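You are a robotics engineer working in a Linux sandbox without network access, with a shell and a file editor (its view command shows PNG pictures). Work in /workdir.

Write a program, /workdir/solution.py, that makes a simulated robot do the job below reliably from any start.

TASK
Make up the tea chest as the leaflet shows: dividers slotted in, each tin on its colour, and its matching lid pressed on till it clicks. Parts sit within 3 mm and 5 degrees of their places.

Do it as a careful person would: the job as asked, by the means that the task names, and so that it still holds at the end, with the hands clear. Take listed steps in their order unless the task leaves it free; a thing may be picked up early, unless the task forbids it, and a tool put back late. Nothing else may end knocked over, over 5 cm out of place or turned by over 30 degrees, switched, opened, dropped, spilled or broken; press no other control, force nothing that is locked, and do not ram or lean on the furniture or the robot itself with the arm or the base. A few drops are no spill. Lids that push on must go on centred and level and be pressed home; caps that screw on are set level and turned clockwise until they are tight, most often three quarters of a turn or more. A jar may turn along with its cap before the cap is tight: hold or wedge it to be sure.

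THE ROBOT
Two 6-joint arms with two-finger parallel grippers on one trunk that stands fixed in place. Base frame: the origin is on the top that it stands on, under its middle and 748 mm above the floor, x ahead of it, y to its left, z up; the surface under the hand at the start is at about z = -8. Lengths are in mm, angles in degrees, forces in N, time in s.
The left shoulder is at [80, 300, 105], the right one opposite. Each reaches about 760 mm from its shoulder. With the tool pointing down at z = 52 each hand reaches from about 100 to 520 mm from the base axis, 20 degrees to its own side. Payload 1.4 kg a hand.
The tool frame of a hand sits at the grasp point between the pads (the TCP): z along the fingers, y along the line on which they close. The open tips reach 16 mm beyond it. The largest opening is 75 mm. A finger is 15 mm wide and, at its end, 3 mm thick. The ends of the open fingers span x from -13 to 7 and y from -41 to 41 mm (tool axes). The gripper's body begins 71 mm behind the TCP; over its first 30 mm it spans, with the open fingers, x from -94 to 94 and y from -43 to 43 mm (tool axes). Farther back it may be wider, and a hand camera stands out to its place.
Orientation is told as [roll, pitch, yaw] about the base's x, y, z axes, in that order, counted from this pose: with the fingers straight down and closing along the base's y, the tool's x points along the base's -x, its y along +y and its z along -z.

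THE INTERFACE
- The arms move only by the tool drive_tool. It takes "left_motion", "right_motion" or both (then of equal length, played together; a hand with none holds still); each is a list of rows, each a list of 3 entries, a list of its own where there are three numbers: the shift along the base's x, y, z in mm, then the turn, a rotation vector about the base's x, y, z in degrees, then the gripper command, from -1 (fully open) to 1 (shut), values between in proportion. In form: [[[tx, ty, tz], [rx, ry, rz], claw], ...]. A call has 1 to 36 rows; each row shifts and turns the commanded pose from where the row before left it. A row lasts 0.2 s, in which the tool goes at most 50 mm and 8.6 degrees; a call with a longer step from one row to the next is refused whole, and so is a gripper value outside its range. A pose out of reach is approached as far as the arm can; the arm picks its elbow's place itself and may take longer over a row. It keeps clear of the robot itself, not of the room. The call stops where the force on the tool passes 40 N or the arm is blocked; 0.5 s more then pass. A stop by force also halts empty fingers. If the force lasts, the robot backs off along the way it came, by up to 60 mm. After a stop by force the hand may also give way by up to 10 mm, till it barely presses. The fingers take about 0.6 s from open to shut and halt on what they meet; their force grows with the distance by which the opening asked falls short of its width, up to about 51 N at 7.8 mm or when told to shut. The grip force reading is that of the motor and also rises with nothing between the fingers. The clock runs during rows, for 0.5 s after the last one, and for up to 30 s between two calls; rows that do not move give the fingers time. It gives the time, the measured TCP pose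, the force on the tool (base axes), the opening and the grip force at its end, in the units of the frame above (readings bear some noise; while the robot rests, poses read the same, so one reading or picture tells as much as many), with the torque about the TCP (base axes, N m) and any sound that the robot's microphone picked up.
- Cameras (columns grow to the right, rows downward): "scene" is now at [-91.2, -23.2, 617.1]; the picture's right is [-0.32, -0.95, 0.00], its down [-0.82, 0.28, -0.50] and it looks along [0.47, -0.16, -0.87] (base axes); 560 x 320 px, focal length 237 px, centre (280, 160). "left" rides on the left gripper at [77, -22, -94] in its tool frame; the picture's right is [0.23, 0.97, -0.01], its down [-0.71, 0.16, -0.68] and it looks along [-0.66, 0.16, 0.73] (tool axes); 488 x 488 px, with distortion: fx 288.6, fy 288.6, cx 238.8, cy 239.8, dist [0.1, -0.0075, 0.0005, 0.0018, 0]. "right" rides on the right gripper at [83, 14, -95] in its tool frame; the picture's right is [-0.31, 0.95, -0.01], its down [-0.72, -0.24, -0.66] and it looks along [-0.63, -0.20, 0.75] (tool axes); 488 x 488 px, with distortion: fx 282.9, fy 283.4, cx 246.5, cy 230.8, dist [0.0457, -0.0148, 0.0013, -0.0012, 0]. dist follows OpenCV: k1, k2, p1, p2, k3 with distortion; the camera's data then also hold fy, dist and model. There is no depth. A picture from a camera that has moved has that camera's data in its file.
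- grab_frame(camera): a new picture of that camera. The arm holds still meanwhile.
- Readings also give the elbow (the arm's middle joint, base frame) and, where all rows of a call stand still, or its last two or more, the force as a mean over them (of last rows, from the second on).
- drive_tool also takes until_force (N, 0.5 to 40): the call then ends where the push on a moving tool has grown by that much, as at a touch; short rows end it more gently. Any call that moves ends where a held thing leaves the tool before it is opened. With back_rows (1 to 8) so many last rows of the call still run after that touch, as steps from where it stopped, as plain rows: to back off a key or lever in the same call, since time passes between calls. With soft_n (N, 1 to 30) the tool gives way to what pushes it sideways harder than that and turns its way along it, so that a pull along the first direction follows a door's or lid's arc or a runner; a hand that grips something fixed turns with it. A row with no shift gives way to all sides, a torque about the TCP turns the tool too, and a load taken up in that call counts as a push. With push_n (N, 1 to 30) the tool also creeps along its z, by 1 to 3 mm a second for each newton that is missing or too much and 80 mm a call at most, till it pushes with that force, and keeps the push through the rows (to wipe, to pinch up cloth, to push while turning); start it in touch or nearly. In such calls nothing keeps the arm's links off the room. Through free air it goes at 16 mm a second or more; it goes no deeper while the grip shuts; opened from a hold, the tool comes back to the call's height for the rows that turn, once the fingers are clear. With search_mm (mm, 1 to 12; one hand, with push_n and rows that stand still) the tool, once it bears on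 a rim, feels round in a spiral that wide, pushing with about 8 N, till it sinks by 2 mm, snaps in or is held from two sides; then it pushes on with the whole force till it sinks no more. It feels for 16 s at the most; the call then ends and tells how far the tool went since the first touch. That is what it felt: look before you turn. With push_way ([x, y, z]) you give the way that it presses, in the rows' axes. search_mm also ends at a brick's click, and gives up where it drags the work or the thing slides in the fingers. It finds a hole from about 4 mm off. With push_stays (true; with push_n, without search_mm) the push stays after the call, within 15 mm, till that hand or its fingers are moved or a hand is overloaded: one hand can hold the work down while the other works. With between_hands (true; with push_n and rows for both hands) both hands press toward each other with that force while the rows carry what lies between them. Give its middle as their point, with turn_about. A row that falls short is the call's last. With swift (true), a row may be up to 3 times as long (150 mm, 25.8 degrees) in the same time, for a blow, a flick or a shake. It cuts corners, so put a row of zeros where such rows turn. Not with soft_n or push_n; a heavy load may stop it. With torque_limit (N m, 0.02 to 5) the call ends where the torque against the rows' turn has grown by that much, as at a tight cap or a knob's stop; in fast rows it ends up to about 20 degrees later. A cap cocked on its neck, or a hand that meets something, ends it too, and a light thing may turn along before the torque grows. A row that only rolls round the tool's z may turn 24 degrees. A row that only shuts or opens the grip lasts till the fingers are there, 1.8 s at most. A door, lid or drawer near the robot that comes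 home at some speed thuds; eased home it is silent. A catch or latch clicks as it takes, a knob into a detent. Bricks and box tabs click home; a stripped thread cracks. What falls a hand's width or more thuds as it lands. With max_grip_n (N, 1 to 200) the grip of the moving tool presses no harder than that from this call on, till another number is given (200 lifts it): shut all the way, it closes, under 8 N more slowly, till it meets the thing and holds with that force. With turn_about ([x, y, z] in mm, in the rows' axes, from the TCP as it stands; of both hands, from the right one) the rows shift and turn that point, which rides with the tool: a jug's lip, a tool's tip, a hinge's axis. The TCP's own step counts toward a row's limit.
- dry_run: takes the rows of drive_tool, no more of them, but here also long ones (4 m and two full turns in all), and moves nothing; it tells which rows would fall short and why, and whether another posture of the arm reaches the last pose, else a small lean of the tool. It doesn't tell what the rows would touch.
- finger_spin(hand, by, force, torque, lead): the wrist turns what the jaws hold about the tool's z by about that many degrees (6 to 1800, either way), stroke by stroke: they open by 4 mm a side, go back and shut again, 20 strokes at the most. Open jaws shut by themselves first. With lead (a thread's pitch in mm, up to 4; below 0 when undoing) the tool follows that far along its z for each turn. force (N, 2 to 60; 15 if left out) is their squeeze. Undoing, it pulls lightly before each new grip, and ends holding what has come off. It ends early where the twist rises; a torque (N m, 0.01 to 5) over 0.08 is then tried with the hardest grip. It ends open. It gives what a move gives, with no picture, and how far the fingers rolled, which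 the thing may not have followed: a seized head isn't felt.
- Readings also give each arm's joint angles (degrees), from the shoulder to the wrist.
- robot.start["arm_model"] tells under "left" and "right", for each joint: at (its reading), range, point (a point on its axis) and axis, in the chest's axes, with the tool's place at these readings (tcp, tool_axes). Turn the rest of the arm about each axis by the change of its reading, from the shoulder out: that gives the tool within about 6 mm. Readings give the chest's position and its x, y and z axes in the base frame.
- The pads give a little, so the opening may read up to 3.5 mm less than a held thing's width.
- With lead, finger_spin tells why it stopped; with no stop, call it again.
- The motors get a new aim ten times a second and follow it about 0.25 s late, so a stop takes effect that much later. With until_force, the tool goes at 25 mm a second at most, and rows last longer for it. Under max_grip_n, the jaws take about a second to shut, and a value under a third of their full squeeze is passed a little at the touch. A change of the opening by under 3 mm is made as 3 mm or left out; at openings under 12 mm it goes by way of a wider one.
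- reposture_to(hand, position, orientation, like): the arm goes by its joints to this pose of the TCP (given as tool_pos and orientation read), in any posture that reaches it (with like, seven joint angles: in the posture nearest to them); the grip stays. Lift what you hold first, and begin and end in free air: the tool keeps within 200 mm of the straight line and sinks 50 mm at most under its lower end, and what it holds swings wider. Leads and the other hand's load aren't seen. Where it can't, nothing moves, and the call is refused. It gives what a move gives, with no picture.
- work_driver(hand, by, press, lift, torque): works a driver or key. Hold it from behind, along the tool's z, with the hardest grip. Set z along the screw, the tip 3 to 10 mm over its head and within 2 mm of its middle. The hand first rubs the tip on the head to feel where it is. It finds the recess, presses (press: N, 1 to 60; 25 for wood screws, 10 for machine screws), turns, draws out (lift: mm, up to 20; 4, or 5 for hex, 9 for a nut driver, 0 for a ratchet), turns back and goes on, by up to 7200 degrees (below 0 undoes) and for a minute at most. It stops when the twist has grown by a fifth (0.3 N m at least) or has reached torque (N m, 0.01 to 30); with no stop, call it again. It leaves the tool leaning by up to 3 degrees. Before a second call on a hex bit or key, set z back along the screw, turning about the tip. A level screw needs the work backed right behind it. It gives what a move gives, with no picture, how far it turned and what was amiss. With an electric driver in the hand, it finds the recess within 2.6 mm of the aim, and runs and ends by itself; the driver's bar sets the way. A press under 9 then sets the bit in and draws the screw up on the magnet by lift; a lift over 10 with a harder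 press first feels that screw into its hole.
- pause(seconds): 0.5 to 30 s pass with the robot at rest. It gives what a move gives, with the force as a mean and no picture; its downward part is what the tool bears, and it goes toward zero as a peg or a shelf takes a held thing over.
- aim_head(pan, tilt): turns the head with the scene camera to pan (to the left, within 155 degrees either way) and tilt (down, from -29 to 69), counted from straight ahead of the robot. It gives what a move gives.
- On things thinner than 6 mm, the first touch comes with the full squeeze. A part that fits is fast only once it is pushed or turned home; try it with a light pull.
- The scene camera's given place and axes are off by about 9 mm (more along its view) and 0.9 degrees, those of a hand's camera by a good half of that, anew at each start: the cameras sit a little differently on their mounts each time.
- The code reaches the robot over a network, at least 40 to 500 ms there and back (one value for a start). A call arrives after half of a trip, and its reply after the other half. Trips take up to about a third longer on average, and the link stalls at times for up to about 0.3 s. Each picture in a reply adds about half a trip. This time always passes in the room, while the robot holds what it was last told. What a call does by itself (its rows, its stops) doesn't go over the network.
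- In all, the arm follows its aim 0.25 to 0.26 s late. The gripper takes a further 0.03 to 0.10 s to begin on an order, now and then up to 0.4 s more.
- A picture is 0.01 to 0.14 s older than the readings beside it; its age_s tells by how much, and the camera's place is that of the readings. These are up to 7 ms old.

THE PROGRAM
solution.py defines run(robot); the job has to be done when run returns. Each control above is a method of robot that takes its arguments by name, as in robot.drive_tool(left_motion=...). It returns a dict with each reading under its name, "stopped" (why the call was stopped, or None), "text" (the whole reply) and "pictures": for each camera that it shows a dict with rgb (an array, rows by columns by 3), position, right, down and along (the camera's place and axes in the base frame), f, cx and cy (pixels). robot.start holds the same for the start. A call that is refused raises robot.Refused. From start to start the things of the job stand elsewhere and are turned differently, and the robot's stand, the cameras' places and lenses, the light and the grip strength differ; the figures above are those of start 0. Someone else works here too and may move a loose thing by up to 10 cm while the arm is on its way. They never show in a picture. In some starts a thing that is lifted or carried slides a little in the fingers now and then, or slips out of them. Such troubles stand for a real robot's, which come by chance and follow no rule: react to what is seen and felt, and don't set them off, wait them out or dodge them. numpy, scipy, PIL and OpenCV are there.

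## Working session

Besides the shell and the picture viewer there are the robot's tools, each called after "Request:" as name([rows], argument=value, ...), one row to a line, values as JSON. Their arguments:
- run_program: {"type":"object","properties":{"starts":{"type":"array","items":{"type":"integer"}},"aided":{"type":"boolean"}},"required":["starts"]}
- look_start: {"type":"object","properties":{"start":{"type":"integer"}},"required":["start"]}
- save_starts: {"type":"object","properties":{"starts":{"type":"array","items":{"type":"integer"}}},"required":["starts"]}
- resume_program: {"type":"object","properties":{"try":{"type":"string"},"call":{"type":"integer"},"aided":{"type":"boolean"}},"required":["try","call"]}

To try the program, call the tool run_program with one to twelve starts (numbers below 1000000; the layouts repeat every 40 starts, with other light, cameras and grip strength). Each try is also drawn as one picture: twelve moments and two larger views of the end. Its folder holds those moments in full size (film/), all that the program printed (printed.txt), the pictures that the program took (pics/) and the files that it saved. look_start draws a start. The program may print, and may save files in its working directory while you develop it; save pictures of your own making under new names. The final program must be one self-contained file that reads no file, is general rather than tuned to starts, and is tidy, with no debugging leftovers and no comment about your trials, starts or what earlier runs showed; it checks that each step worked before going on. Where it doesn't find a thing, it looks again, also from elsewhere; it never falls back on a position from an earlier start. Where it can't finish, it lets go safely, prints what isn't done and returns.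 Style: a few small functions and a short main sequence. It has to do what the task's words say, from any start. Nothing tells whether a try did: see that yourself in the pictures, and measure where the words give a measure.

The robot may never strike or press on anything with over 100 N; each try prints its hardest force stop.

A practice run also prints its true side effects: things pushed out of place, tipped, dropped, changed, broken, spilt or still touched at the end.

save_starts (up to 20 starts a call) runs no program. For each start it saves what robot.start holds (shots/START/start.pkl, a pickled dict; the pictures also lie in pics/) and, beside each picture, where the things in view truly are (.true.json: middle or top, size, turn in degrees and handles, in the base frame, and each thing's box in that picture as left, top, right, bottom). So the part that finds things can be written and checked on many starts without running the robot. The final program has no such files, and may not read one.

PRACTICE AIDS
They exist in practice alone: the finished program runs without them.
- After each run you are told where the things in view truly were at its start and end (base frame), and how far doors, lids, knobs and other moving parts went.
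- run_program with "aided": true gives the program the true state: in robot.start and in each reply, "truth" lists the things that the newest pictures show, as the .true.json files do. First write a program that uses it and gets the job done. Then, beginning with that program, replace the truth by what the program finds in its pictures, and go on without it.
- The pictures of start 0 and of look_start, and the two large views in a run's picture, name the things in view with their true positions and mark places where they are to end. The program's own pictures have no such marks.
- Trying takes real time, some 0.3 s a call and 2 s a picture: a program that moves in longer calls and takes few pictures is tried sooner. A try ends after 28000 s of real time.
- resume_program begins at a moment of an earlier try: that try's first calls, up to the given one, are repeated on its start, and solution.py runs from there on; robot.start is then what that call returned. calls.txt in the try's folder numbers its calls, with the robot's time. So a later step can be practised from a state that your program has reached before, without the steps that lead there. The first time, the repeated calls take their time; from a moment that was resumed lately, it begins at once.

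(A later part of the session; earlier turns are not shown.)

```bash
cd /workdir/src; cat s6_room.py s7_plan.py
```

```text
from s5_arm import *  #DEV


# ---------------------------------------------------------------- the workplace

class Seat:
    """A place in the chest, and the part that fills it once it is in."""

    def __init__(self, kind, position, yaw=0.0, colour=None, below=None):
        self.kind, self.position, self.yaw, self.colour, self.below = kind, position, yaw, colour, below
        self.name = f"{COLOURS[colour]} {kind}" if kind in ROUND else f"{kind} divider"
        self.thing, self.outlook, self.done, self.clicked = None, None, False, False

    def goal(self, chest):
        return Thing(self.kind, frame(chest.at(self.position), chest.pose[:3, :3] @ rz(self.yaw)))


def leaflet_steps(colours):
    """The seats in the leaflet's order: dividers, then tins, then lids, the back row before the front row."""
    dividers = [Seat("long", (0, 0, 0), np.pi / 2)]
    dividers += [Seat("short", (0, y, 0), below=dividers[0]) for y in (-PITCH, 0, PITCH)]
    tins = [Seat("tin", (*cell, 0), colour=colour) for cell, colour in zip(CELLS, colours)]
    return dividers + tins + [Seat("lid", (*tin.position[:2], LID_SEAT), colour=tin.colour, below=tin) for tin in tins]


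class Bench:
    """The two arms and what is known of the things before them."""

    def __init__(self, robot):
        self.arms = [Arm(robot, hand) for hand in SIDE]
        self.busy, self.loose, self.seats = None, [], []
        Thing.scale = 1.0
        view = View(robot.start["pictures"]["scene"])
        self.chest = find_chest(view)
        ray = self.chest.pose[:3, 3] - view.eye
        Thing.scale = (10.0 - view.eye[2]) / ray[2]
        self.chest.pose = frame(view.eye + Thing.scale * ray, rz(rotvec(self.chest.pose[:3, :3])[2]))
        self.places = on_ground(self.chest, lattice(np.arange(-440, 270, 30), np.arange(-600, 601, 30))) + 15 * UP
        self.places = self.places[distance(self.places, fixtures(self.chest) + self.chest.solids([CHEST_HULL])) > 10]
        self.interest = 1 / (1 + length((self.chest.local(self.places)[:, :2] + [50, 0]) / [230, 500]) ** 6)

    def empty_seats(self):
        return [seat for seat in self.seats if not seat.thing]

    def lose(self, thing):
        """Forgets where the thing was, and makes the places round there worth another look."""
        self.loose = [other for other in self.loose if other is not thing]
        self.interest += thing.sure * (0.01 + 1 / (1 + length((self.places - thing.middle)[:, :2] / 120) ** 6))

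    def parts(self, but=None):
        return [thing for thing in self.loose + [seat.thing for seat in self.seats] if thing and thing is not but]

    def obstacles(self, but=None):
        board = np.array([[BOARD_X - BOARD_HALF[0], -BOARD_HALF[1], -99], [BOARD_X + BOARD_HALF[0], BOARD_HALF[1], BOARD]])
        racks = [block((x - 10, y - 9, BOARD), (x + 10, y + 9, BOARD + 13)) for x, y in RACK_FEET]
        ground = self.chest.solids([block((-900, -900, -99), (900, 900, TABLE)), block(*board)])
        return ground, self.chest.solids(racks) + fixtures(self.chest) + solids_of([self.chest] + self.parts(but))

    def skyline(self):
        """Solids that hold everything that may stand on the table."""
        return fixtures(self.chest) + self.chest.solids([block((-900, -900, -99), (900, 900, 62))])

    def travel(self, arm, goal):
        """Takes the arm to the goal joints through free air."""
        def hoisted(q, rise, pull):
            tool = arm.tool_at(q)
            inward = unit((arm_base(arm.hand) - tool[:3, 3]) * [1, 1, 0])
            lifted = frame(max(self.chest.pose[2, 3] + rise - tool[2, 3], 0) * UP + pull * inward) @ tool
            return np.clip(arm.joints_for(lifted), JOINT_LOW + 5 * DEGREE, JOINT_HIGH - 5 * DEGREE)
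        routes, gaps = [], []
        for pull, rise in itertools.product((0, 50, -60, 110), (105, 140, 170, 200)):
            routes.append([hoisted(q, rise, pull) for q in (arm.q, goal)])
            gaps.append(arm_gap(arm, np.linspace(*routes[-1], 16), self.skyline()).min())
            if gaps[-1] > 18:
                break
        arm.glide(routes[int(np.argmax(gaps))] + [goal], 20.0 if arm.held else 30.0)

    def park(self, arm):
        swing = rz(SIDE[arm.hand] * 60 * DEGREE)
        self.travel(arm, arm.joints_for(frame(arm_base(arm.hand) + swing @ [210, 0, 45], swing @ DOWN)))

    def use(self, arm):
        """Gives this arm the room over the table."""
        if arm is not self.busy:
            other = self.arms[1 - self.arms.index(arm)]
            if other is not self.busy:
                other.wake()
            self.park(other)
            arm.wake()
            self.busy = arm

    def outlooks(self, arm):
        """Joints with which the hand is safely over the table, and the poses that its camera then has."""
        low, high = np.array([[-110, -35, 20, 130, -45, -105], [110, 60, 140, 195, 45, 105]]) * DEGREE
        q = RANDOM.uniform(low, high, (40000, 6))
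        q[:, 3] -= q[:, 1] + q[:, 2]
        x, y, z = self.chest.local(arm.tool_at(q)[:, :3, 3]).T
        q = q[(joint_margin(q) > 7 * DEGREE) & (np.abs(x + 100) < 280) & (np.abs(y) < 520) & (z > 110) & (z < 210)]
        q = q[arm_gap(arm, q, self.skyline(), 45.0) > 35]
        return q, arm.tool_at(q) @ arm.mount

    def sight_chest(self, view, shift=2.0, degrees=0.35, screens=(), rounds=3):
        """The chest where this picture shows it, going by its own edges and those of its finished dividers."""
        rigid = [self.chest] + [seat.thing for seat in self.seats if seat.done and seat.kind in DIVIDER_HALF]
        edges = [thing.edges(view.eye, solids_of(other for other in [self.chest] + self.parts() if other is not thing) + list(screens))
                 for thing in rigid]
        edges = carried(undo(self.chest.pose), np.vstack(edges[:1] + [some[::3] for some in edges[1:]]))
        doubt = doubt_of(shift, degrees, self.chest.pose[:3, 3] - view.eye)
        return Thing("chest", *fit(view, lambda pose: carried(pose, edges), self.chest.pose, doubt, rounds))


# ---------------------------------------------------------------- calibrating

def chest_outlooks(bench, arm, count=7):
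    """Postures, as unlike each other as may be, in which the hand's camera sees the chest."""
    q, cameras = bench.outlooks(arm)
    shown = arm.would_show(cameras, bench.chest.at(lattice([-55, 0, 55], np.linspace(-115, 115, 7), [10])), 400, 0.5).mean(1)
    q = q[shown >= min(0.85, np.sort(shown)[-25])]
    chosen = [q[length(q - q.mean(0)).argmax()]]
    while len(chosen) < count:
        chosen.append(q[length((q[:, None] - chosen) * [2, 1.5, 1, 1, 1, 0.7]).min(1).argmax()])
    return sorted(chosen, key=lambda joints: joints[5])


def adjust(bench, sightings):
    """The least-squares fit of the chest's pose, the kit's scale and the arms' errors to sightings of the chest."""
    per_arm = np.r_[np.array([0.3, 0.3, 0.3, 3, 2, 2.5, 0.5, 0.5, 0.5]) * DEGREE, 8, 6, 3, 0.3 * DEGREE, 0.3 * DEGREE]
    spread = np.r_[30, 30, 30, 3 * DEGREE, 0.04, per_arm, per_arm]
    chest, scale, mounts = bench.chest.pose, Thing.scale, [arm.mount for arm in bench.arms]

    def misfit(state):
        values = state * spread
        bench.chest.pose, Thing.scale = nudged(chest, np.r_[values[:3], 0, 0, values[3]]), scale + values[4]
        for arm, mount, own in zip(bench.arms, mounts, values[5:].reshape(2, -1)):
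            arm.bias, arm.mount = own[:6], frame(axes=turn(own[6:9])) @ mount
            arm.base = nudged(frame(arm_base(arm.hand)), np.r_[own[9:], 0]) @ frame(-arm_base(arm.hand))
        errors = [offset(bench.chest.pose, arm.tool_at(motors + arm.bias) @ arm.mount @ frame(place * Thing.scale, axes))
                  for arm, motors, place, axes in sightings]
        return np.r_[state, np.ravel(errors / np.repeat([0.7, 0.2 * DEGREE], 3))]
    return misfit(least_squares(misfit, np.zeros(len(spread)), loss="soft_l1", f_scale=2.0, max_nfev=25).x)


def calibrate(bench):
    """Looks at the chest in several postures of each arm; works out the arms' errors, the kit's size and its colours."""
    shots = []
    for arm in bench.arms:
        bench.use(arm)
        mounts = []
        for q in chest_outlooks(bench, arm):
            bench.travel(arm, q)
            view = arm.look(past_fingers=False)
            mounts.append(arm.measure_mount(view))
            shots.append((arm, arm.motors, view))
        best = max(share for _, share in mounts)
        arm.mount = nudged(arm.mount, np.median([offset(arm.mount, mount) for mount, share in mounts if share > best - 0.1], 0))
    for shift, degrees in ((9, 2), (3, 0.7)):
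        sightings, seen = [], []
        for arm, motors, view in shots:
            view.pose = arm.tool_at(motors + arm.bias) @ arm.mount
            view.mask_own_hand(arm.tool_at(motors + arm.bias), arm.opening)
            chest = bench.sight_chest(view, shift, degrees, rounds=8)
            if chest.score > 0.68:
                pose = undo(view.pose) @ chest.pose
                sightings.append((arm, motors, pose[:3, 3] / Thing.scale, pose[:3, :3]))
                seen.append((arm, view, chest))
        if min(sum(arm is which for which, _, _ in seen) for arm in bench.arms) < 2:
            raise Setback("the chest was not found")
        adjust(bench, sightings)
    for arm in bench.arms:
        arm.grey = np.median([board_grey(view, chest) for which, view, chest in seen if which is arm], 0)
    bench.seats = leaflet_steps(dot_colours(seen))


def dot_colours(seen):
    """The colour that is marked on the floor of each cell."""
    misfits = np.zeros((len(DOTS), len(COLOURS)))
    for (arm, view, chest), (cell, dot) in itertools.product(seen, enumerate(DOTS)):
        view.grey, points = arm.grey, chest.at(ring(dot, 7.0, 12)[:, :3])
        if (view.shows(points) & ~hidden(view.eye, points + UP, chest.solids())).all():
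            misfits[cell] += colour_misfits(view, points)
    return linear_sum_assignment(misfits)[1]


# ---------------------------------------------------------------- taking stock

# For each kind, standing and on its side: the score from which a match is believed, and its start over rival matches.
LEAST_SCORE = {"long": (0.68, 0.6), "short": (0.65, 0.62), "tin": (0.58, 0.6), "lid": (0.64, 0.75)}
HEAD_START = {"long": (0.25, 0.15), "short": (0.1, 0.05), "tin": (0.2, 0.15), "lid": (0.0, -0.12)}


def stock(bench):
    """The loose part for each empty seat, as far as it has been found."""
    seats, things = bench.empty_seats(), [thing for thing in bench.loose if thing.sure]
    misfits = np.full((len(seats), len(things) + len(seats)), 4.5)
    for (row, seat), (column, thing) in itertools.product(enumerate(seats), enumerate(things)):
        way = length(thing.middle - bench.chest.at(seat.position))
        wrong = thing.misfits[seat.colour] if seat.kind in ROUND else (way / 630) ** 2
        misfits[row, column] = wrong + 2 * (1 - thing.score) if thing.kind == seat.kind else 9.0
    return {seats[row]: things[column] for row, column in zip(*linear_sum_assignment(misfits)) if column < len(things)}


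def rank(thing):
    return thing.score + HEAD_START[thing.kind][thing.on_side] + 0.3 * thing.sure


def clash(one, other):
    """Whether the two would take up the same room."""
    return any(distance(a.middle, b.solids()) < 10 or distance(a.cloud(), b.solids()).min() < -5 for a, b in ((one, other), (other, one)))


def alike(one, other):
    return one.kind == other.kind and length(one.middle - other.middle) < 9 and one.pose[:3, 2] @ other.pose[:3, 2] > 0.9


def refit(bench, view, thing, shift=3.0):
    """The loose thing where this picture shows it."""
    screens = solids_of([bench.chest] + [other for other in bench.parts() if other.sure and length(other.middle - thing.middle) > 30])
    may_lean = abs(board_margin(bench.chest.local(thing.middle))) < 45 or abs(np.sin(2 * lean(thing.pose))) > 0.1
    found = resting_fit(view, thing, shift, screens, may_lean)
    read_colour(view, found, screens)
    return found


def appraise(bench, finder, guess):
    """The refitted guess, scored by both its fine edges and its rough outline."""
    guesses = both_ways_round(finder.view, guess) if guess.kind == "tin" and guess.on_side else [guess]
    if not guesses:
        return Thing(guess.kind, guess.pose)
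    thing = max((refit(bench, finder.view, guess) for guess in guesses), key=rank)
    thing.sure = well_seen(finder.view, thing) or guess.sure
    thing.score = (thing.score + finder.outline_scores(thing.kind, thing.middle[None], thing.pose[:3, :3])[0]) / 2
    return thing


def believable(finder, thing):
    if thing.kind in DIVIDER_HALF and (finder.material(thing.kind, thing.middle[None], thing.pose[:3, :3]) < 0.88
                                       or runs_on(finder.view, thing)):
        return False
    if thing.kind == "tin" and thing.on_side and paint_match(finder.view, thing) < 1.3:
        return False
    return thing.score > LEAST_SCORE[thing.kind][thing.on_side]


def scan(bench, view, reach=480.0):
    """Brings the list of loose parts up to date with a picture."""
    chest = bench.chest
    view.mask_solids(fixtures(chest) + chest.solids([CHEST_HULL]) + solids_of(seat.thing for seat in bench.seats if seat.thing))
    ground = on_ground(chest, lattice(np.arange(-460, 290, 4), np.arange(-620, 621, 4)))
    ground = ground[(length(ground - view.eye) < reach) & (unit(ground - view.eye)[:, 2] < -0.42)]
    finder, confirmed = Finder(view), []
    for old in list(bench.loose):
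        screened = hidden(view.eye, old.cloud(), solids_of(other for other in bench.parts(old) if other.sure)).mean()
        if well_seen(view, old) and length(ground - old.middle).min() < 32 and screened < 0.1:
            new = appraise(bench, finder, old)
            if believable(finder, new) or (old.sure and new.score > LEAST_SCORE[new.kind][new.on_side] - 0.08):
                old.pose, old.readings, old.score, old.sure = new.pose, new.readings, (old.score + new.score) / 2, True
                confirmed.append(old)
            else:
                bench.lose(old)
    guesses = [guess for kind in sorted({seat.kind for seat in bench.empty_seats()})
               for guess in finder.guesses(kind, ground, 14 if kind in ROUND else 5)
               if view.shows(guess.cloud()).mean() > 0.55 and not any(old.score > 0.75 and clash(guess, old) for old in confirmed)]
    fresh = [thing for thing in (appraise(bench, finder, guess) for guess in guesses)
             if believable(finder, thing) and not any(old.sure and alike(old, thing) for old in bench.loose)]
    kept, claimed = [], np.zeros(view.usable.shape, bool)
    for thing in sorted(bench.loose + fresh, key=rank, reverse=True):
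        pixels = view.hull(thing.cloud()) * view.usable > 0
        if not any(clash(thing, other) for other in kept) and (thing not in fresh or claimed[pixels].mean() < 0.35):
            kept.append(thing)
            claimed |= pixels
    bench.loose = kept


def take_stock(bench, looks):
    """Looks over the table, the likeliest places first, till a part is known for every empty seat."""
    outlooks, tried = {}, []
    for _ in range(looks):
        found = stock(bench)
        wanted = {seat.kind for seat in bench.empty_seats() if seat not in found}
        if not wanted:
            return
        glimpses = [thing for thing in bench.loose if not thing.sure and thing.kind in wanted and thing not in tried][:1]
        tried, choices = tried + glimpses, []
        for arm in bench.arms:
            if arm not in outlooks:
                arm.set_jaws(12.0)
                q, cameras = bench.outlooks(arm)
                outlooks[arm] = q, cameras, arm.would_show(cameras, bench.places, 420, 0.6, 25)
            q, cameras, shown = outlooks[arm]
            gain = shown @ bench.interest * (1.0 if arm is bench.busy else 0.4)
            for glimpse in glimpses:
                gain *= 1 + 3 * telling(glimpse, cameras[:, :3, 3]) * arm.would_show(cameras, glimpse.cloud()[::6], 400, 0.55, 10).all(1)
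            choices.append((gain.max(), arm, q[gain.argmax()], shown[gain.argmax()]))
        _, arm, q, shown = max(choices, key=lambda choice: choice[0])
        bench.use(arm)
        bench.travel(arm, q)
        bench.interest[shown] *= 0.2
        scan(bench, arm.look())
from s6_room import *  #DEV


# ---------------------------------------------------------------- choosing grips

PAD = np.array([-1.0, 0.0, 9.0])
TIP_HEIGHT = {"long": 21.0, "short": 21.0, "tin": 40.0, "lid": 1.2}
TILTS = np.array([-55, -45, -35, -25, -15, -7, 0, 6, 12, 17, 22, 27, 32, 38, 45, 52, 58]) * DEGREE
GRIP_PLACES = {"long": (0, 28.5, -28.5), "short": (-22, 32), "tin": (0,), "lid": (0,)}
REGRIP_COST, NO_WAY = 2.5, 1e3


def grips(kind):
    """Tool poses in the part's frame, tilted about the line on which the fingers close. Round parts go any way up."""
    depths = 7 * np.cos(TILTS) + np.maximum(7.3 * np.sin(TILTS), -3.9 * np.sin(TILTS))
    pads = [frame(Thing.scale * np.array([place, 0, TIP_HEIGHT[kind]]) + depth * UP, ry(-tilt))
            for place in GRIP_PLACES[kind] for tilt, depth in zip(TILTS, depths)]
    if kind in ROUND:
        top = HEIGHT[kind] * Thing.scale * UP
        pads += [frame(top, rx(np.pi)) @ pad for pad in pads]
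        pads += [frame(top / 2, ry(tilt * DEGREE)) for tilt in (-105, -90, -75, 75, 90, 105)]
    return np.array(pads) @ frame(axes=DOWN) @ frame(-PAD)


def spins(kind, count=24):
    """The turns about its own z that leave a part as it is."""
    count = count if kind in ROUND else 2
    return frame(axes=rz(np.arange(count) * 2 * np.pi / count))


def backed_off(tools, way):
    """The tool drawn back, halfway between straight up and along its fingers."""
    return frame(way * unit(UP - tools[..., :3, 2])) @ tools


def pose_costs(arm, tools, width, obstacles):
    """How awkward it is to take up or set down a thing this wide with the tool in each of the poses."""
    ground, solids = obstacles
    q = arm.joints_for(np.array([tools, raised(tools, 22), raised(tools, 60), backed_off(tools, 50)]))
    margin = joint_margin(q - arm.bias).min(0) / DEGREE
    slant = np.arccos(np.clip(-tools[..., 2, 2], -1, 1)) / DEGREE
    costs, possible = np.full(margin.shape, NO_WAY), (margin > 3) & (slant < 64)
    if possible.any():
        q, fingers = q[:, possible], finger_balls(width + 9)
        beside = ball_gap(arm.tool_at(q), fingers, solids, 8.0).min(0)
        below = ball_gap(tools[possible], fingers, ground, 8.0)
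        body = body_gap(arm, q, width + 9, ground + solids).min(0)
        body = np.minimum(body, 8 + keep_out_gap(arm, q, width + 9).min(0))
        costs[possible] = ((slant[possible] / 24) ** 2 + (6 / margin[possible]) ** 2 + (15 * DEGREE / q[0, :, 2]) ** 2
                           + ((8 - beside) / 7) ** 4 + (np.maximum(22 - body, 0) / 13) ** 3 + 0.1 * q[0, :, 5] ** 2
                           + NO_WAY * ((beside < -3) | (below < -3.5) | (body < 1)))
    for dead_end in arm.dead_ends:
        costs += 6 * np.exp(-(((tools - dead_end) / [0.7, 0.7, 0.7, 45]) ** 2).sum((-2, -1)))
    return costs


def grip_costs(bench, thing, obstacles):
    """For each arm and each grip, the cost at the best spin of the thing."""
    tools = thing.pose @ spins(thing.kind) @ grips(thing.kind)[:, None]
    return np.array([pose_costs(arm, tools, thing.width, obstacles).min(1) for arm in bench.arms])


def best_spin(arm, thing, grip, obstacles, like=None):
    """The tool's pose in the thing's frame for this grip, spun the handiest way or much like a given pose."""
    options = spins(thing.kind, 72) @ grip
    costs = pose_costs(arm, thing.pose @ options, thing.width, obstacles)
    if costs.min() >= NO_WAY:
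        raise Setback("there is no room for the hand")
    if like is not None:
        costs += 3 * length((thing.pose @ options - like)[:, :3, 1])
    arm.bound_for = thing.pose @ options[costs.argmin()]
    return options[costs.argmin()]


def free_spots(bench, kind, solids, count=8):
    """Level places with room for a part: first those that both arms reach well, then those handy for either."""
    local = lattice(np.arange(-330, 100, 12), np.arange(-520, 521, 12))
    room = DIVIDER_HALF.get(kind, 30.0)
    spots = on_ground(bench.chest, local[np.abs(board_margin(local)) > 34])
    gaps = distance(spots + 8 * UP, solids)
    spots, gaps = spots[gaps > min(room + 8, 42)], gaps[gaps > min(room + 8, 42)]
    reaches = np.array([length((spots - arm_base(hand))[:, :2]) for hand in SIDE])
    chosen = []
    for awkward in itertools.islice(itertools.cycle([reaches.max(0), np.abs(reaches[0] - 300), reaches.max(0), np.abs(reaches[1] - 300)]), count):
        taken = sum(1e3 * (length(spots - spot) < 60) for spot in chosen)
        chosen.append(spots[np.argmin(awkward - 2 * np.minimum(gaps, 70) + taken)])
    return chosen


def stopovers(bench, thing, solids):
    """Batches of poses in which the thing could be set down for a new grip: standing, then on its side."""
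    spots = free_spots(bench, thing.kind, solids)
    yaws = bench.chest.pose[:3, :3] @ rz(np.arange(8) * np.pi / 4)
    standing = [thing.posed(frame(spot, yaw)) for spot in spots for yaw in yaws[:1 if thing.kind in ROUND else 4]]
    yield [stop for stop in standing if distance(stop.cloud(), solids).min() > 8]
    if thing.kind in ROUND:
        yield [thing.posed(frame(spot + thing.width / 2 * UP, yaw @ rx(np.pi / 2)) @ frame(-thing.height / 2 * UP))
               for spot in spots[:4] for yaw in yaws]


def resting_place(bench, arm):
    """The handiest free place for what the arm holds."""
    obstacles, options = bench.obstacles(), spins(arm.held.kind) @ undo(arm.held.pose)
    return min(itertools.chain(*stopovers(bench, arm.held, obstacles[1])),
               key=lambda place: pose_costs(arm, place.pose @ options, place.width, obstacles).min() + 9 * place.on_side)


def plan(bench, thing, seat):
    """The first leg of the cheapest way to the seat: the arm, the grip, and the stopover if one is needed."""
    obstacles = bench.obstacles(thing)
    places = [seat.goal(bench.chest), thing]
    costs = [grip_costs(bench, place, obstacles) for place in places]
    costs[0] = 1.5 * costs[0] + NO_WAY * (grips(thing.kind)[:, 0, 2] > np.sin(40 * DEGREE))
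    for batch in itertools.chain([[]], stopovers(bench, thing, obstacles[1])):
        places += batch
        costs += [grip_costs(bench, place, obstacles) for place in batch]
        legs = np.array(costs)[:, None] + np.array(costs) + REGRIP_COST
        onward = np.r_[0.0, np.full(len(places) - 1, np.inf)]
        for _ in range(3):
            onward = np.minimum(onward, (legs.min((2, 3)) + onward).min(1))
        if onward[1] < min(costs[0].min() + costs[1].min() + REGRIP_COST * (2 + 2 * bool(batch)), NO_WAY):
            break
    if onward[1] >= NO_WAY:
        raise Setback("no grip leads to the seat")
    onward[1] = np.inf
    stop, arm, grip = np.unravel_index(np.argmin(legs[1] + onward[:, None, None]), legs[1].shape)
    return bench.arms[arm], grips(thing.kind)[grip], places[stop] if stop else None
```

```bash
cd /workdir/src; cat s8_job.py; cat dbg.py
```

```text
from s7_plan import *  #DEV


# ---------------------------------------------------------------- handling the parts

def look_again(bench, arm, thing):
    """Brings the thing's pose up to date from close by; gives the picture."""
    view = arm.look()
    found = refit(bench, view, thing)
    if found.score < 0.5:
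        bench.lose(thing)
        scan(bench, view)
        raise Setback("it is no longer where it was")
    thing.pose, thing.readings = found.pose, found.readings
    return view


def take_hold(bench, arm, seat, thing, grip):
    """Comes down on the thing, checking on the way that it is still there and the right one, and grips it."""
    bench.use(arm)
    grip = best_spin(arm, thing, grip, bench.obstacles(thing))
    arm.set_jaws(FULL_OPENING)
    bench.travel(arm, arm.joints_for(backed_off(thing.pose @ grip, 75)))
    scan(bench, look_again(bench, arm, thing), 330.0)
    if thing is not (seat.thing or stock(bench).get(seat)):
        raise Setback("from close by, it is not the part that is wanted")
    grip = best_spin(arm, thing, grip, bench.obstacles(thing), arm.tool)
    arm.slide(backed_off(thing.pose @ grip, 34))
    look_again(bench, arm, thing)
    tool = thing.pose @ grip
    arm.set_jaws(thing.width + 11)
    arm.settle(backed_off(tool, 22), 1.5, 4.0, 2.0)
    arm.slide(tool, 0.3)
    arm.settle(tool, 1.2, 1.5, 1.5)
    arm.set_jaws(0.0)
    if abs(arm.opening + 1.5 - thing.width) > 3:
        raise Setback("the fingers did not get it")
    bench.loose = [other for other in bench.loose if other is not thing]
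    pose = undo(arm.tool) @ thing.pose
    pose = frame(pose[:3, 3] * [1, 0, 1], ry(rotvec((pose @ grip)[:3, :3])[1]) @ grip[:3, :3].T)
    arm.held = arm.gripped = thing.posed(pose)


def check_hold(arm, view, screens=(), turned=1.0):
    """Measures how the held thing sits between the fingers, where it may have slid or, if it was pushed, turned."""
    thing, flat = arm.held.posed(arm.tool @ arm.gripped.pose), arm.held.kind in DIVIDER_HALF
    lever, play = thing.pose[:3, 3] - move(arm.tool, PAD), 0.5 if flat else 0.02
    steady, slid = (doubt_of(np.array([shift, 0.5, shift]), np.array([play, degrees, play]), lever, arm.tool[:3, :3])
                    for shift, degrees in ((1.0, 1.6 * play), (5.5 / turned, (2.5 if flat else 5.0) * turned)))
    found = second_opinion(view, thing, thing.fitted(view, steady, screens, 2), slid, screens, 0.045 if flat else 0.1)
    if found.score < 0.25 or arm.opening < thing.width - 4.5 + flat * 1.5:
        raise Setback("it does not sit well in the fingers")
    arm.held = found.posed(undo(arm.tool) @ found.pose)
    if length(found.cloud() - thing.cloud()).max() > 4:
        arm.gripped = arm.held


def let_go(arm):
    """Opens the fingers a little and draws them back."""
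    arm.held = None
    arm.set_jaws(arm.opening + 10)
    arm.slide(backed_off(arm.tool, 50))


def set_down(bench, arm, place):
    tool = place.pose @ best_spin(arm, place, undo(arm.held.pose), bench.obstacles())
    bench.travel(arm, arm.joints_for(raised(tool, 45)))
    arm.settle(raised(tool, 4), 3.0, 3.0, 3.0)
    arm.slide(raised(tool, -3), 0.0)
    bench.loose.append(arm.load.posed(frame((arm.load.middle - place.middle) * [1, 1, 0]) @ place.pose))
    let_go(arm)


# ---------------------------------------------------------------- putting the parts in

ENTRY = {"long": RIM, "short": RIM, "tin": DIVIDER_HEIGHT, "lid": TIN_HEIGHT - LID_SEAT}
FINGERTIP = np.array([0.7, 0.0, 16.0])


def register(bench, view, screens=()):
    """Corrects the view's pose by the chest in it; gives the transform from true poses to those that the arm reads."""
    chest = bench.sight_chest(view, screens=screens)
    if chest.score < 0.45:
        raise Setback("the chest does not show")
    misreading = chest.pose @ undo(bench.chest.pose)
    view.pose = undo(misreading) @ view.pose
    return misreading


def sight_seated(bench, view, seat, thing, screens=()):
    """The part in this seat, where a registered view shows it."""
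    screens = solids_of([bench.chest] + bench.parts(seat.thing)) + list(screens)
    goal, shift = seat.goal(bench.chest), 2.0 if seat.kind in ROUND else 0.4
    thing = thing.posed(frame((thing.middle - goal.middle) * [1, 1, 0]) @ goal.pose)
    thing.snug = seat.kind == "lid"
    found = upright_fit(view, thing, shift, screens)
    found.snug = thing.snug = seat.clicked
    return second_opinion(view, thing, found, doubt_of(np.array([shift, shift, 3]), 2 + 2 * shift), screens, 0.1)


def surroundings(bench, seat):
    return solids_of([bench.chest] + bench.parts(seat.below and seat.below.thing))


def line_up(bench, arm, seat, spin, height, shift=np.zeros(3)):
    """Holds the part exactly over its seat at this height; gives the tool's pose for the seated part."""
    for _ in range(4):
        view = arm.look()
        check_hold(arm, view, surroundings(bench, seat))
        misreading, goal = register(bench, view, arm.load.solids()), seat.goal(bench.chest).pose
        if seat.kind == "lid":
            tin = sight_seated(bench, view, seat.below, seat.below.thing, arm.load.posed(undo(misreading) @ arm.load.pose).solids())
            goal[:3, 3] = (tin if tin.score > 0.45 and lean(tin.pose) < 0.5 * DEGREE else seat.below.thing).at(LID_SEAT * UP)
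        tool, before = misreading @ frame(shift) @ goal @ spin @ undo(arm.held.pose), arm.motors
        arm.settle(raised(tool, height), 0.45, 1.8, 2.0 if seat.kind in ROUND else 0.3, arm.held.pose[:3, 3])
        if np.abs(arm.motors - before).max() < 0.3 * DEGREE:
            break
    return tool


def height_over(arm, tool):
    return (arm.load.pose - tool @ arm.held.pose)[2, 3]


def start_in(bench, arm, seat, spin):
    """Lowers the part past the mouth of its seat. Where it catches, it turns in the fingers, which tells what to mend."""
    entry, depth, shift = ENTRY[seat.kind] * Thing.scale, 4.5 if seat.kind == "lid" else 8.0, np.zeros(3)
    for sideways in (0, 0, 1.2, -1.2, 0, 2, -2):
        tool = line_up(bench, arm, seat, spin, entry + 4, shift + sideways * arm.tool[:3, 1])
        before = arm.held.cloud()
        arm.sink(height_over(arm, tool) - entry + depth)
        check_hold(arm, arm.look(), surroundings(bench, seat), 2.5)
        risen = (arm.load.cloud() - move(arm.tool, before))[:, 2]
        if np.ptp(risen) < depth and height_over(arm, tool) < entry - depth / 2:
            return tool
        if np.ptp(risen) >= depth:
            shift += unit((arm.load.cloud()[risen.argmax()] - arm.load.middle) * [1, 1, 0]) * (1.8 if seat.kind == "lid" else -1.2)
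        arm.slide(raised(arm.tool, depth + 10), 0.0)
        best_spin(arm, seat.goal(bench.chest), undo(arm.held.pose), bench.obstacles())
    raise Setback("it catches on the mouth of its seat")


def slot_divider(bench, arm, seat, spin):
    for _ in range(3):
        tool = start_in(bench, arm, seat, spin)
        arm.slide(tool, 0.0)
        for force in (2, 7, 15):
            if height_over(arm, tool) > 0.8:
                arm.press(force, PAD)
        if height_over(arm, tool) < 5:
            return
        arm.slide(raised(tool, 60))
        check_hold(arm, arm.look(), turned=5.0)
    raise Setback("it sticks in its slots")


def centre(bench, arm, seat):
    """Shifts a tin that stands in its cell, still held by its body or its lid, into the middle."""
    for _ in range(3):
        view = arm.look()
        held = arm.load.posed(undo(register(bench, view, arm.load.solids())) @ arm.load.pose)
        found = sight_seated(bench, view, seat, held)
        error = (found.middle - seat.goal(bench.chest).middle) * [1, 1, 0]
        if length(error) < 1.0 or found.score < 0.45:
            return
        tool = frame(-error) @ arm.tool
        arm.slide(raised(tool, 6), 0.0)
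        arm.settle(raised(tool, 4), 0.45, 1.8, 2.0)
        arm.sink((arm.tool - tool)[2, 3] + 1)


def stand_tin(bench, arm, seat, spin):
    arm.slide(raised(line_up(bench, arm, seat, spin, DIVIDER_HEIGHT * Thing.scale + 8), 4))
    tool = line_up(bench, arm, seat, spin, 3.5)
    arm.sink(height_over(arm, tool) + 2.5)
    centre(bench, arm, seat)


def press_till_click(arm, seat, point, forces):
    for force in forces:
        if not arm.clicked:
            arm.press(force, point)
    seat.clicked = arm.clicked


def press_lid(bench, arm, seat, spin):
    arm.clicked = False
    start_in(bench, arm, seat, spin)
    press_till_click(arm, seat, arm.held.middle, (7, 14, 21))
    if seat.clicked:
        centre(bench, arm, seat)


def leave(bench, arm, seat):
    """Lets go of the part in its seat."""
    seat.thing = arm.held.posed(seat.goal(bench.chest).pose)
    seat.outlook = arm, backed_off(arm.tool, 50)
    let_go(arm)


def put_in(bench, arm, seat):
    """Takes the held part to its seat and leaves it there."""
    goal = seat.goal(bench.chest)
    grip = best_spin(arm, goal, undo(arm.held.pose), bench.obstacles())
    bench.travel(arm, arm.joints_for(raised(goal.pose @ grip, ENTRY[seat.kind] + 28)))
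    arm.slide(raised(goal.pose @ grip, ENTRY[seat.kind] + 15))
    {"tin": stand_tin, "lid": press_lid}.get(seat.kind, slot_divider)(bench, arm, seat, grip @ arm.held.pose)
    leave(bench, arm, seat)


def push_home(arm, seat):
    """Presses on the middle of the lid with the shut fingers."""
    start, tool = arm.tool, frame(seat.thing.at(LID_HEIGHT * UP), arm.tool[:3, :3]) @ frame(-FINGERTIP)
    arm.set_jaws(0.0)
    arm.settle(raised(tool, 8), 1.5, 3.0, 5.0)
    arm.clicked = False
    arm.sink(9)
    press_till_click(arm, seat, FINGERTIP, (10, 20, 28, 34))
    arm.slide(start)


# ---------------------------------------------------------------- the job

def fetch(bench, seat):
    """Brings the seat's part one leg nearer: into the seat, or to a place where it can be gripped anew."""
    if seat not in stock(bench):
        take_stock(bench, 8)
    thing = stock(bench).get(seat)
    if not thing:
        raise Setback("it has not been found")
    arm, grip, stopover = plan(bench, thing, seat)
    take_hold(bench, arm, seat, thing, grip)
    arm.slide(raised(arm.tool, 50))
    check_hold(arm, arm.look())
    if stopover:
        set_down(bench, arm, stopover)
    else:
        put_in(bench, arm, seat)


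def inspect(bench, seat):
    """Looks at the part in its seat; gives how far it is from its place."""
    arm, tool = seat.outlook
    bench.use(arm)
    if length(offset(arm.tool, tool)) > 12:
        bench.travel(arm, arm.joints_for(tool))
    arm.set_jaws(FULL_OPENING)
    view = arm.look()
    register(bench, view)
    found = sight_seated(bench, view, seat, seat.thing)
    if found.score < 0.4 and not seat.clicked:
        bench.lose(seat.thing)
        seat.thing = None
        raise Setback("it is not in its seat")
    seat.thing = found
    return found.middle - seat.goal(bench.chest).middle


def mend(bench, seat, error):
    """Presses a lid that has not clicked, shifts a closed tin, and takes anything else for a loose part again."""
    if seat.kind == "lid" and not seat.clicked and lean(seat.thing.pose) < 9 * DEGREE:
        push_home(bench.busy, seat)
        if seat.clicked:
            return
    if seat.clicked:
        arm, grip, _ = plan(bench, seat.thing, seat)
        take_hold(bench, arm, seat, seat.thing, grip)
        centre(bench, arm, seat)
        leave(bench, arm, seat)
    else:
        bench.loose.append(seat.thing)
        seat.thing = None


def recover(bench, seat):
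    """Gets the hand clear after a setback; what it still holds is set down in a free place."""
    arm, goal = bench.busy, seat.goal(bench.chest)
    over_seat = arm.held and length((arm.load.middle - goal.middle)[:2]) < 15
    if over_seat and (seat.clicked or arm.opening < 1.5):
        return leave(bench, arm, seat)
    if arm.held and arm.opening < 1.5:
        bench.lose(arm.load)
    elif arm.held:
        arm.slide(raised(arm.tool, 40))
        return set_down(bench, arm, resting_place(bench, arm))
    let_go(arm)


def persist(step, *arguments):
    """Tries a step up to three times."""
    for _ in range(3):
        try:
            return step(*arguments)
        except Setback as setback:
            print(f"Setback in {step.__name__}: {setback}")


def fill(bench, seat, tolerance):
    """Works on one seat till a look shows its part in place."""
    seat.done, upset, setbacks = False, False, []
    for _ in range(14):
        try:
            if upset:
                recover(bench, seat)
                upset = False
            if not seat.thing:
                fetch(bench, seat)
            if seat.thing:
                error = inspect(bench, seat)
                if length(error) < tolerance and lean(seat.thing.pose) < 3.5 * DEGREE and (seat.kind != "lid" or seat.clicked):
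                    seat.done = True
                    return
                mend(bench, seat, error)
                tolerance = min(tolerance + 0.25, 2.7)
        except Setback as setback:
            upset, setbacks = True, setbacks + [str(setback)]
            if setbacks.count(setbacks[-1]) > 3:
                break
    if upset:
        persist(recover, bench, seat)


def run(robot):
    bench = Bench(robot)
    persist(calibrate, bench)
    persist(take_stock, bench, 28)
    for seat in bench.seats:
        if not seat.below or seat.below.thing:
            fill(bench, seat, 1.8)
    for seat in bench.seats:
        if seat.clicked:
            fill(bench, seat, 2.1)
    persist(bench.park, bench.busy)
    print("Not done:", [seat.name for seat in bench.seats if not seat.done])
from s8_job import *  #DEV
import pickle,time,traceback
np.set_printoptions(precision=2,suppress=True,linewidth=220)
LIMIT=[3300,30];SB=[];LOG=[];NP=[0];CLK=[0]
_f=None
def say(*a):
    global _f
    if _f is None: _f=open('dbg.txt','w')
    print(f'[{CLK[0]:.0f}s p{NP[0]}]',*a,file=_f,flush=True)
class Spy:
    def __init__(s,r): s._r=r;s.start=r.start;s.Refused=r.Refused;s.n=0
    def __getattr__(s,k):
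        def f(**kw):
            r=getattr(s._r,k)(**kw);s.n+=1
            if CLK[0]-s.start.get('clock',0)>LIMIT[0] or len(SB)>LIMIT[1]: raise TimeoutError
            if k=='grab_frame':
                NP[0]+=1
                if 'truth' in r: LOG.append(('truth',r['truth'],NP[0]))
            else:
                CLK[0]=r.get('clock',CLK[0])
                n=[x for x in r['text'].split('\n') if x and not x.startswith(('left_','right_','chest','head','clock','left joints','right joints','stops so'))]
                if n: say('call',s.n,k,n)
            return r
        return f
def wrap(cls,name):
    def deco(g):
        f=getattr(cls,name) if cls else globals()[name]
        h=lambda *a,**k:g(f,*a,**k)
        setattr(cls,name,h) if cls else globals().__setitem__(name,h)
        return g
    return deco
@wrap(Arm,'send')
def _send(f,s,aims,**k):
    m=s.motors
    try: return f(s,aims,**k)
    finally: LOG.append(('send',s.hand,m,np.array(aims),s.motors,s.opening,s.reply[s.hand+'_contact_force']))
BENCH=[None]
def nm(t): return (COLOURS[t.misfits.argmin()]+' ' if t.kind in ROUND else '')+t.kind
def tw(o): return np.r_[o[:3],o[3:]/DEGREE].round(1)
def ds(t): return f'{nm(t)} {t.middle.round()} ln{lean(t.pose)/DEGREE:.0f} s{t.score:.2f}'+(f' m{t.misfits.min():.1f}' if t.misfits.min()>1 else '')
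@wrap(Arm,'look')
def _look(f,s,**k):
    v=f(s,**k);v.n=NP[0];v.pose0=v.pose;LOG.append(('look',NP[0],s.hand,dict(pose=v.pose,q=s.q,motors=s.motors,tool=s.tool,opening=s.opening,grey=s.grey,scale=Thing.scale,mount=s.mount,chest=BENCH[0].chest.pose,parts=[(t.kind,t.pose,t.score,t.misfits) for t in BENCH[0].parts()],nloose=len(BENCH[0].loose),held=s.held and (s.held.kind,s.held.pose),seats=[(x.thing and x.thing.pose,x.done) for x in BENCH[0].seats])));return v
@wrap(Thing,'fitted')
def _fitted(f,s,v,*a,**k):
    r=f(s,v,*a,**k);W=getattr(v,'pose0',v.pose)@undo(v.pose);LOG.append(('fit',getattr(v,'n',0),s.kind,W@s.pose,W@r.pose,r.score))
    if VERB[0]: say('   fit',s.kind,f'{r.score:.2f}',tw(offset(s.pose,r.pose)))
    return r
VERB=[0]
@wrap(Bench,'sight_chest')
def _sc(f,s,v,*a,**k):
    r=f(s,v,*a,**k);LOG.append(('fit',getattr(v,'n',0),'chest',s.chest.pose,r.pose,r.score))
    if VERB[0]: say('   fit chest',f'{r.score:.2f}',tw(offset(s.chest.pose,r.pose)))
    return r
@wrap(None,'adjust')
def _adj(f,s,si):
    r=f(s,si);say('calib scale',round(Thing.scale,4),s.chest.pose[:3,3],len(si),'rms',np.sqrt((r[-6*len(si):].reshape(-1,6)**2).mean(0))*[.7,.7,.7,.2,.2,.2],*[a.bias/DEGREE for a in s.arms])
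@wrap(Bench,'__init__')
def _in(f,s,r):
    BENCH[0]=s;f(s,r)
    if 'truth' in r.start: r.aim_head(pan=150,tilt=-20);r.grab_frame(camera='scene')
@wrap(None,'scan')
def _scan(f,b,view,*a):
    v=VERB[0];VERB[0]=0;o=list(b.loose);n=len(LOG);r=f(b,view,*a);del LOG[n:];VERB[0]=v;say('scan',b.busy.hand,len(b.loose),len(stock(b)),'+',[ds(t) for t in b.loose if t not in o and t.sure],'-',[ds(t) for t in o if t not in b.loose and t.sure]);LOG.append(('scan',NP[0],[(t.kind,t.pose,t.score,t.misfits) for t in b.loose]));return r
@wrap(None,'take_stock')
def _ts(f,b,*a):
    f(b,*a);say('STOCK',[ds(t) for t in b.loose],'MISSING',[s.name for s in b.seats if not s.thing and s not in stock(b)]);VERB[0]=1
@wrap(None,'plan')
def _plan(f,b,t,seat,*a):
    t0=time.process_time();r=f(b,t,seat,*a);g=r[1];say('PLAN',seat.name,ds(t),r[0].hand,'tilt',round(np.arctan2(g[0,2],-g[2,2])/DEGREE),'x',round(move(g,PAD)[0]),'via',r[2] and ds(r[2]),f'{time.process_time()-t0:.1f}s');return r
@wrap(Arm,'settle')
def _settle(f,s,tool,*a):
    n=s.robot.n;f(s,tool,*a);p=frame(a[3]) if len(a)>3 else np.eye(4);say('  settle',s.robot.n-n,tw(offset(s.tool@p,tool@p)))
def moved(name):
    @wrap(Arm,name)
    def _m(f,s,*a):
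        T=s.tool;f(s,*a);say('  '+name,np.round(a[0],1),tw(offset(T,s.tool)),'open',s.opening,*(['F',LOG[-2][-1]] if name=='press' else []))
for n_ in('sink','press','set_jaws'): moved(n_)
@wrap(None,'height_over')
def _ho(f,arm,tool):
    r=f(arm,tool);say('  over',tw(offset(tool@arm.held.pose,arm.tool@arm.held.pose)));return r
@wrap(None,'inspect')
def _pi(f,b,seat):
    e=f(b,seat);say('INSPECT',seat.name,e@b.chest.pose[:3,:3],f'ln{lean(seat.thing.pose)/DEGREE:.1f} s{seat.thing.score:.2f}','clicked'*seat.clicked,'calls',b.busy.robot.n);LOG.append(('inspect',NP[0],seat.name,np.array(seat.position)*Thing.scale,e@b.chest.pose[:3,:3]));return e
@wrap(Setback,'__init__')
def _sb(f,s,*a): f(s,*a);say('SETBACK',*a);SB.append(a[0])
_run=run
def run(robot):
    t=time.time();c=time.process_time();r=Spy(robot)
    try: _run(r)
    except Exception as e: print([f'{x.name}:{x.lineno}' for x in traceback.extract_tb(e.__traceback__) if x.name[0] not in '_<'],repr(e))
    finally:
        pickle.dump(LOG,open('log.pkl','wb'));print(f'calls {r.n} pics {NP[0]} real {time.time()-t:.0f} cpu {time.process_time()-c:.0f} clock {CLK[0]} setbacks {len(SB)}')
```

```bash
cd /workdir/src; cat slips.py; python3 slips.py 017 018; cat replay.py; cat where.py; cat show.py; cat ed.py; cat score.py; cat ../tools/ev.sh
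```

```text
from dev import *
import sys,re
for d in sorted(sum((glob.glob(f'../runs/{a}_start*') for a in sys.argv[1:]),[])):
    run=d.split('/')[-1];X=open(d+'/dbg.txt').read().split('\n')
    for k,x in enumerate(X):
        if 'SETBACK' in x and 'left the tool' in x:
            n=int(re.search(r'p(\d+)\]',x)[1]);P=[j for j in range(k) if 'PLAN' in X[j]];name=X[P[-1]].split('PLAN ')[1].split()[:2];L=log(run)
            i=[l for l in L if l[0]=='look' and l[1]==n][0][3];C=undo(i['chest'])
            seq=[y.split(']')[1].split()[0] for y in X[P[-1]+1:k-1]];seq=seq[len(seq)-seq[::-1].index('set_jaws'):]
            T=[(l[2],t) for l in L if l[0]=='truth' for t in l[1] if t['name'].startswith(name[0]) and kind_of(t)==name[1]]
            f=lambda m,t:f"p{m} {(move(C,t['centre'])/i['scale']).round()} t{t['tilt']}"
            print(run,x.split()[0],f'p{n} pick{len(P)}',*name,x.split('stopped in ')[1][:7],len(seq),seq[-1:],'|',*[f(*a) for a in [a for a in T if a[0]<=n][-1:]],'->',*[f(*a) for a in [a for a in T if a[0]>n][:1]])
    LOGS.clear()
017_start0 [968s p132 pick16 purple tin row 10  0 [] | p132 [-37. -85.  28.] t0 -> p133 [-36. -86.  28.] t0
017_start0 [1322s p179 pick24 orange tin row 6 ( 2 ['fit'] | p179 [-40.  87.  76.] t0 -> p180 [-44.  87.  42.] t57
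017_start6 [909s p112 pick10 black tin row 15  2 ['fit'] | p112 [ 99. 317.  71.] t2 -> p113 [121. 127.   8.] t90
018_start12 [781s p91 pick8 red tin row 11  2 ['fit'] | p91 [ 30. -90.  72.] t0 -> p92 [ 29. -91.  40.] t53
018_start12 [1279s p135 pick10 yellow tin row 7 ( 0 [] | p135 [ 27. 413.   2.] t90 -> p136 [ 31. 423.   2.] t90
018_start15 [1280s p135 pick17 purple tin row 8 ( 0 [] | p135 [ -22. -247.   19.] t0 -> p136 [ -17. -246.   19.] t0
018_start18 [1038s p129 pick11 black tin row 6 ( 0 [] | p129 [-57. 261.  23.] t0 -> p130 [-53. 262.  23.] t0
018_start18 [1156s p140 pick12 black tin row 13  1 ['fit'] | p140 [-55. 262.  68.] t1 -> p141 [-71. 171.  15.] t90
018_start19 [730s p96 pick11 black tin row 8 ( 0 [] | p96 [27. 86. 26.] t0 -> p97 [34. 89. 26.] t0
018_start20 [699s p98 pick10 yellow tin row 7 ( 1 ['fit'] | p98 [-86. 368.  70.] t0 -> p99 [-109.  463.    4.] t90
from dev import *
from s8_job import *
def bench_at(run,n):
    v=load_view(run,n);i=v.info;b=Bench.__new__(Bench);b.chest=Thing('chest',i['chest']);b.seats=leaflet_steps([0,4,2,7,5,6,3,1])
    P=[Thing(*p[:3]) for p in i['parts']]
    for p,x in zip(P,i['parts']): p.sure=True;p.readings=np.r_[x[3],1]
    b.loose=P[:i['nloose']];b.places=np.zeros((1,3));b.interest=np.zeros(1)
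    for p in P[i['nloose']:]:
        s=min((s for s in b.seats if s.kind==p.kind),key=lambda s:length(s.goal(b.chest).middle-p.middle));s.thing=p;s.done=True
    b.arms=[]
    for h in SIDE:
        L=[l for l in log(run) if l[0]=='look' and l[2]==h];j=min(L[7:] or L,key=lambda l:abs(l[1]-n))[3]
        a=Arm.__new__(Arm);a.hand=h;a.motors=j['motors'];a.bias=j['q']-j['motors'];a.base=j['tool']@undo(forward(h,j['q'])[0]);a.mount=j['mount'];a.opening=j['opening'];a.dead_ends=[];a.held=None;b.arms.append(a)
        if h==v.hand: b.busy=a
    return b,v
def fits(run,n): return [Thing(l[2],l[4],l[5]) for l in log(run) if l[0]=='fit' and l[1]==n]
# where.py run 'name' from to [count] : pictures that show the true thing
from replay import *
import sys
run=sys.argv[1].replace('_','_start');a,z=int(sys.argv[3]),int(sys.argv[4]);T=[(l[2],t) for l in log(run) if l[0]=='truth' for t in l[1] if t['name']==sys.argv[2]];ims=[];C=[]
for l in log(run):
    if l[0]=='look' and a<=l[1]<=z:
        t=min(T,key=lambda x:abs(x[0]-l[1]))[1];c=move(undo(l[3]['pose']),t['centre'])
        if c[2]>0 and np.abs(c[:2]/c[2]).max()<.75: C.append((length(c),l[1],t))
for d,n,t in sorted(C,key=lambda c:c[0]):
    b,v=bench_at(run,n)
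    if v.shows(np.array([t['centre']]))[0] and len(ims)<int((sys.argv[5:] or [5])[0]):
        if not ims: print(t,b.chest.local(t['centre']))
        ims.append(draw(v,[o.edges(v.eye)[::3] for o in b.loose if length(o.middle-t['centre'])<90],box=(v.project(np.array(t['centre'])),283*75/d),size=300,text=f'{n} d{d:.0f}'))
grid(ims,5)
# show.py run cols size n[:zoomkind] ...   draws the logged fits of picture n
from dev import *
import sys
run=[d.split('/')[-1] for d in glob.glob('/workdir/runs/'+sys.argv[1].replace('_','_start').zfill(0))][0];cols=int(sys.argv[2]);S=int(sys.argv[3]);ims=[]
for a in sys.argv[4:]:
    n,_,z=a.partition(':');plain=n.endswith('p');n=int(n.rstrip('p'));v=load_view(run,n)
    F=[l for l in LOGS[run] if l[0]=='fit' and l[1]==n];T=[Thing(l[2],l[4],l[5]) for l in F]
    box=((243.5,243.5),244)
    if z=='h': box=(v.project(move(v.info['tool'],[0,0,20])),110)
    elif z and z[0].isdigit(): x,y,h=map(int,z.split(','));box=((487-x,487-y),h)
    elif z: t=[t for t in T if t.kind==z][-1];box=(v.project(t.middle),283*(45 if t.kind in ROUND else 80)/length(t.middle-v.eye))
    ims.append(draw(v,[] if plain else [t.edges(v.eye) for t in T],box=box,size=S,text=f'{n} {v.hand} '+' '.join(f'{t.kind}{t.score:.2f}' for t in T[:5])))
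grid(ims,cols)
def rep(f,*pairs):
    s=open(f).read()
    for a,b in zip(pairs[::2],pairs[1::2]):
        assert s.count(a)==1,(f,s.count(a),a)
        s=s.replace(a,b)
    open(f,'w').write(s)
def fn(f,name,new):
    """replace top-level def or method by name"""
    import re
    L=open(f).read().split('\n');I=[i for i,l in enumerate(L) if re.match(r'\s*def '+name+r'\(',l)];assert len(I)==1,(name,I);i=I[0]
    ind=len(L[i])-len(L[i].lstrip());j=i+1
    while j<len(L) and (not L[j].strip() or len(L[j])-len(L[j].lstrip())>ind): j+=1
    while not L[j-1].strip(): j-=1
    if not new.strip():
        while j<len(L)-1 and not L[j].strip(): j+=1
    open(f,'w').write('\n'.join(L[:i]+(new.strip('\n').split('\n') if new.strip() else [])+L[j:]))
from dev import *
import sys,re,collections
CO=['red','blue','yellow','black','purple','white','green','orange']
for d in sorted(glob.glob(f'../runs/{sys.argv[1]}_start*'),key=lambda d:int(d.split('start')[1])):
    run=d.split('/')[-1];L=log(run);T={t['name']:t for l in L if l[0]=='truth' for t in l[1]};i=[l for l in L if l[0]=='look'][-1][3];txt=open(d+'/dbg.txt').read();s=''
    if 'tea chest' in T:
        C=frame(T['tea chest']['centre'],i['chest'][:3,:3]);E=[]
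        for c,cell in zip(CO,CELLS):
            t=T.get(c+' tea tin');E.append(length(move(undo(C),t['centre'])[:2]-np.r_[cell]*i['scale']) if t else 99)
        s=str(np.sort(E)[-3:].round(1))
    sb=collections.defaultdict(list)
    for n,m in re.findall(r'p(\d+)\] SETBACK (.*)',txt): sb[' '.join(m.split()[:5])].append(int(n))
    print(run[9:],s,'plans',txt.count('PLAN'),*[f'{k}{v}' for k,v in sb.items()]);LOGS.clear()
#!/bin/bash
# ev.sh RUN_START from to [all]  : events between pictures
f=/workdir/runs/${1/_/_start}/dbg.txt
if [ -z "$4" ]; then P="PLAN|INSPECT|SETBACK|heard|stopped"; else P="$4"; fi
awk -v a=$2 -v b=$3 '{n=$2;gsub(/[p\]]/,"",n); if(n+0>=a&&n+0<=b)print}' $f | grep -E "$P" | sed -E 's/ calls.*//; s/^\[[0-9]+s /[/; s/ +/ /g; s/\. / /g; s/\.\]/]/g; s/ via None.*//; s/\(the readings.*//' | cut -c1-140 | uniq
```

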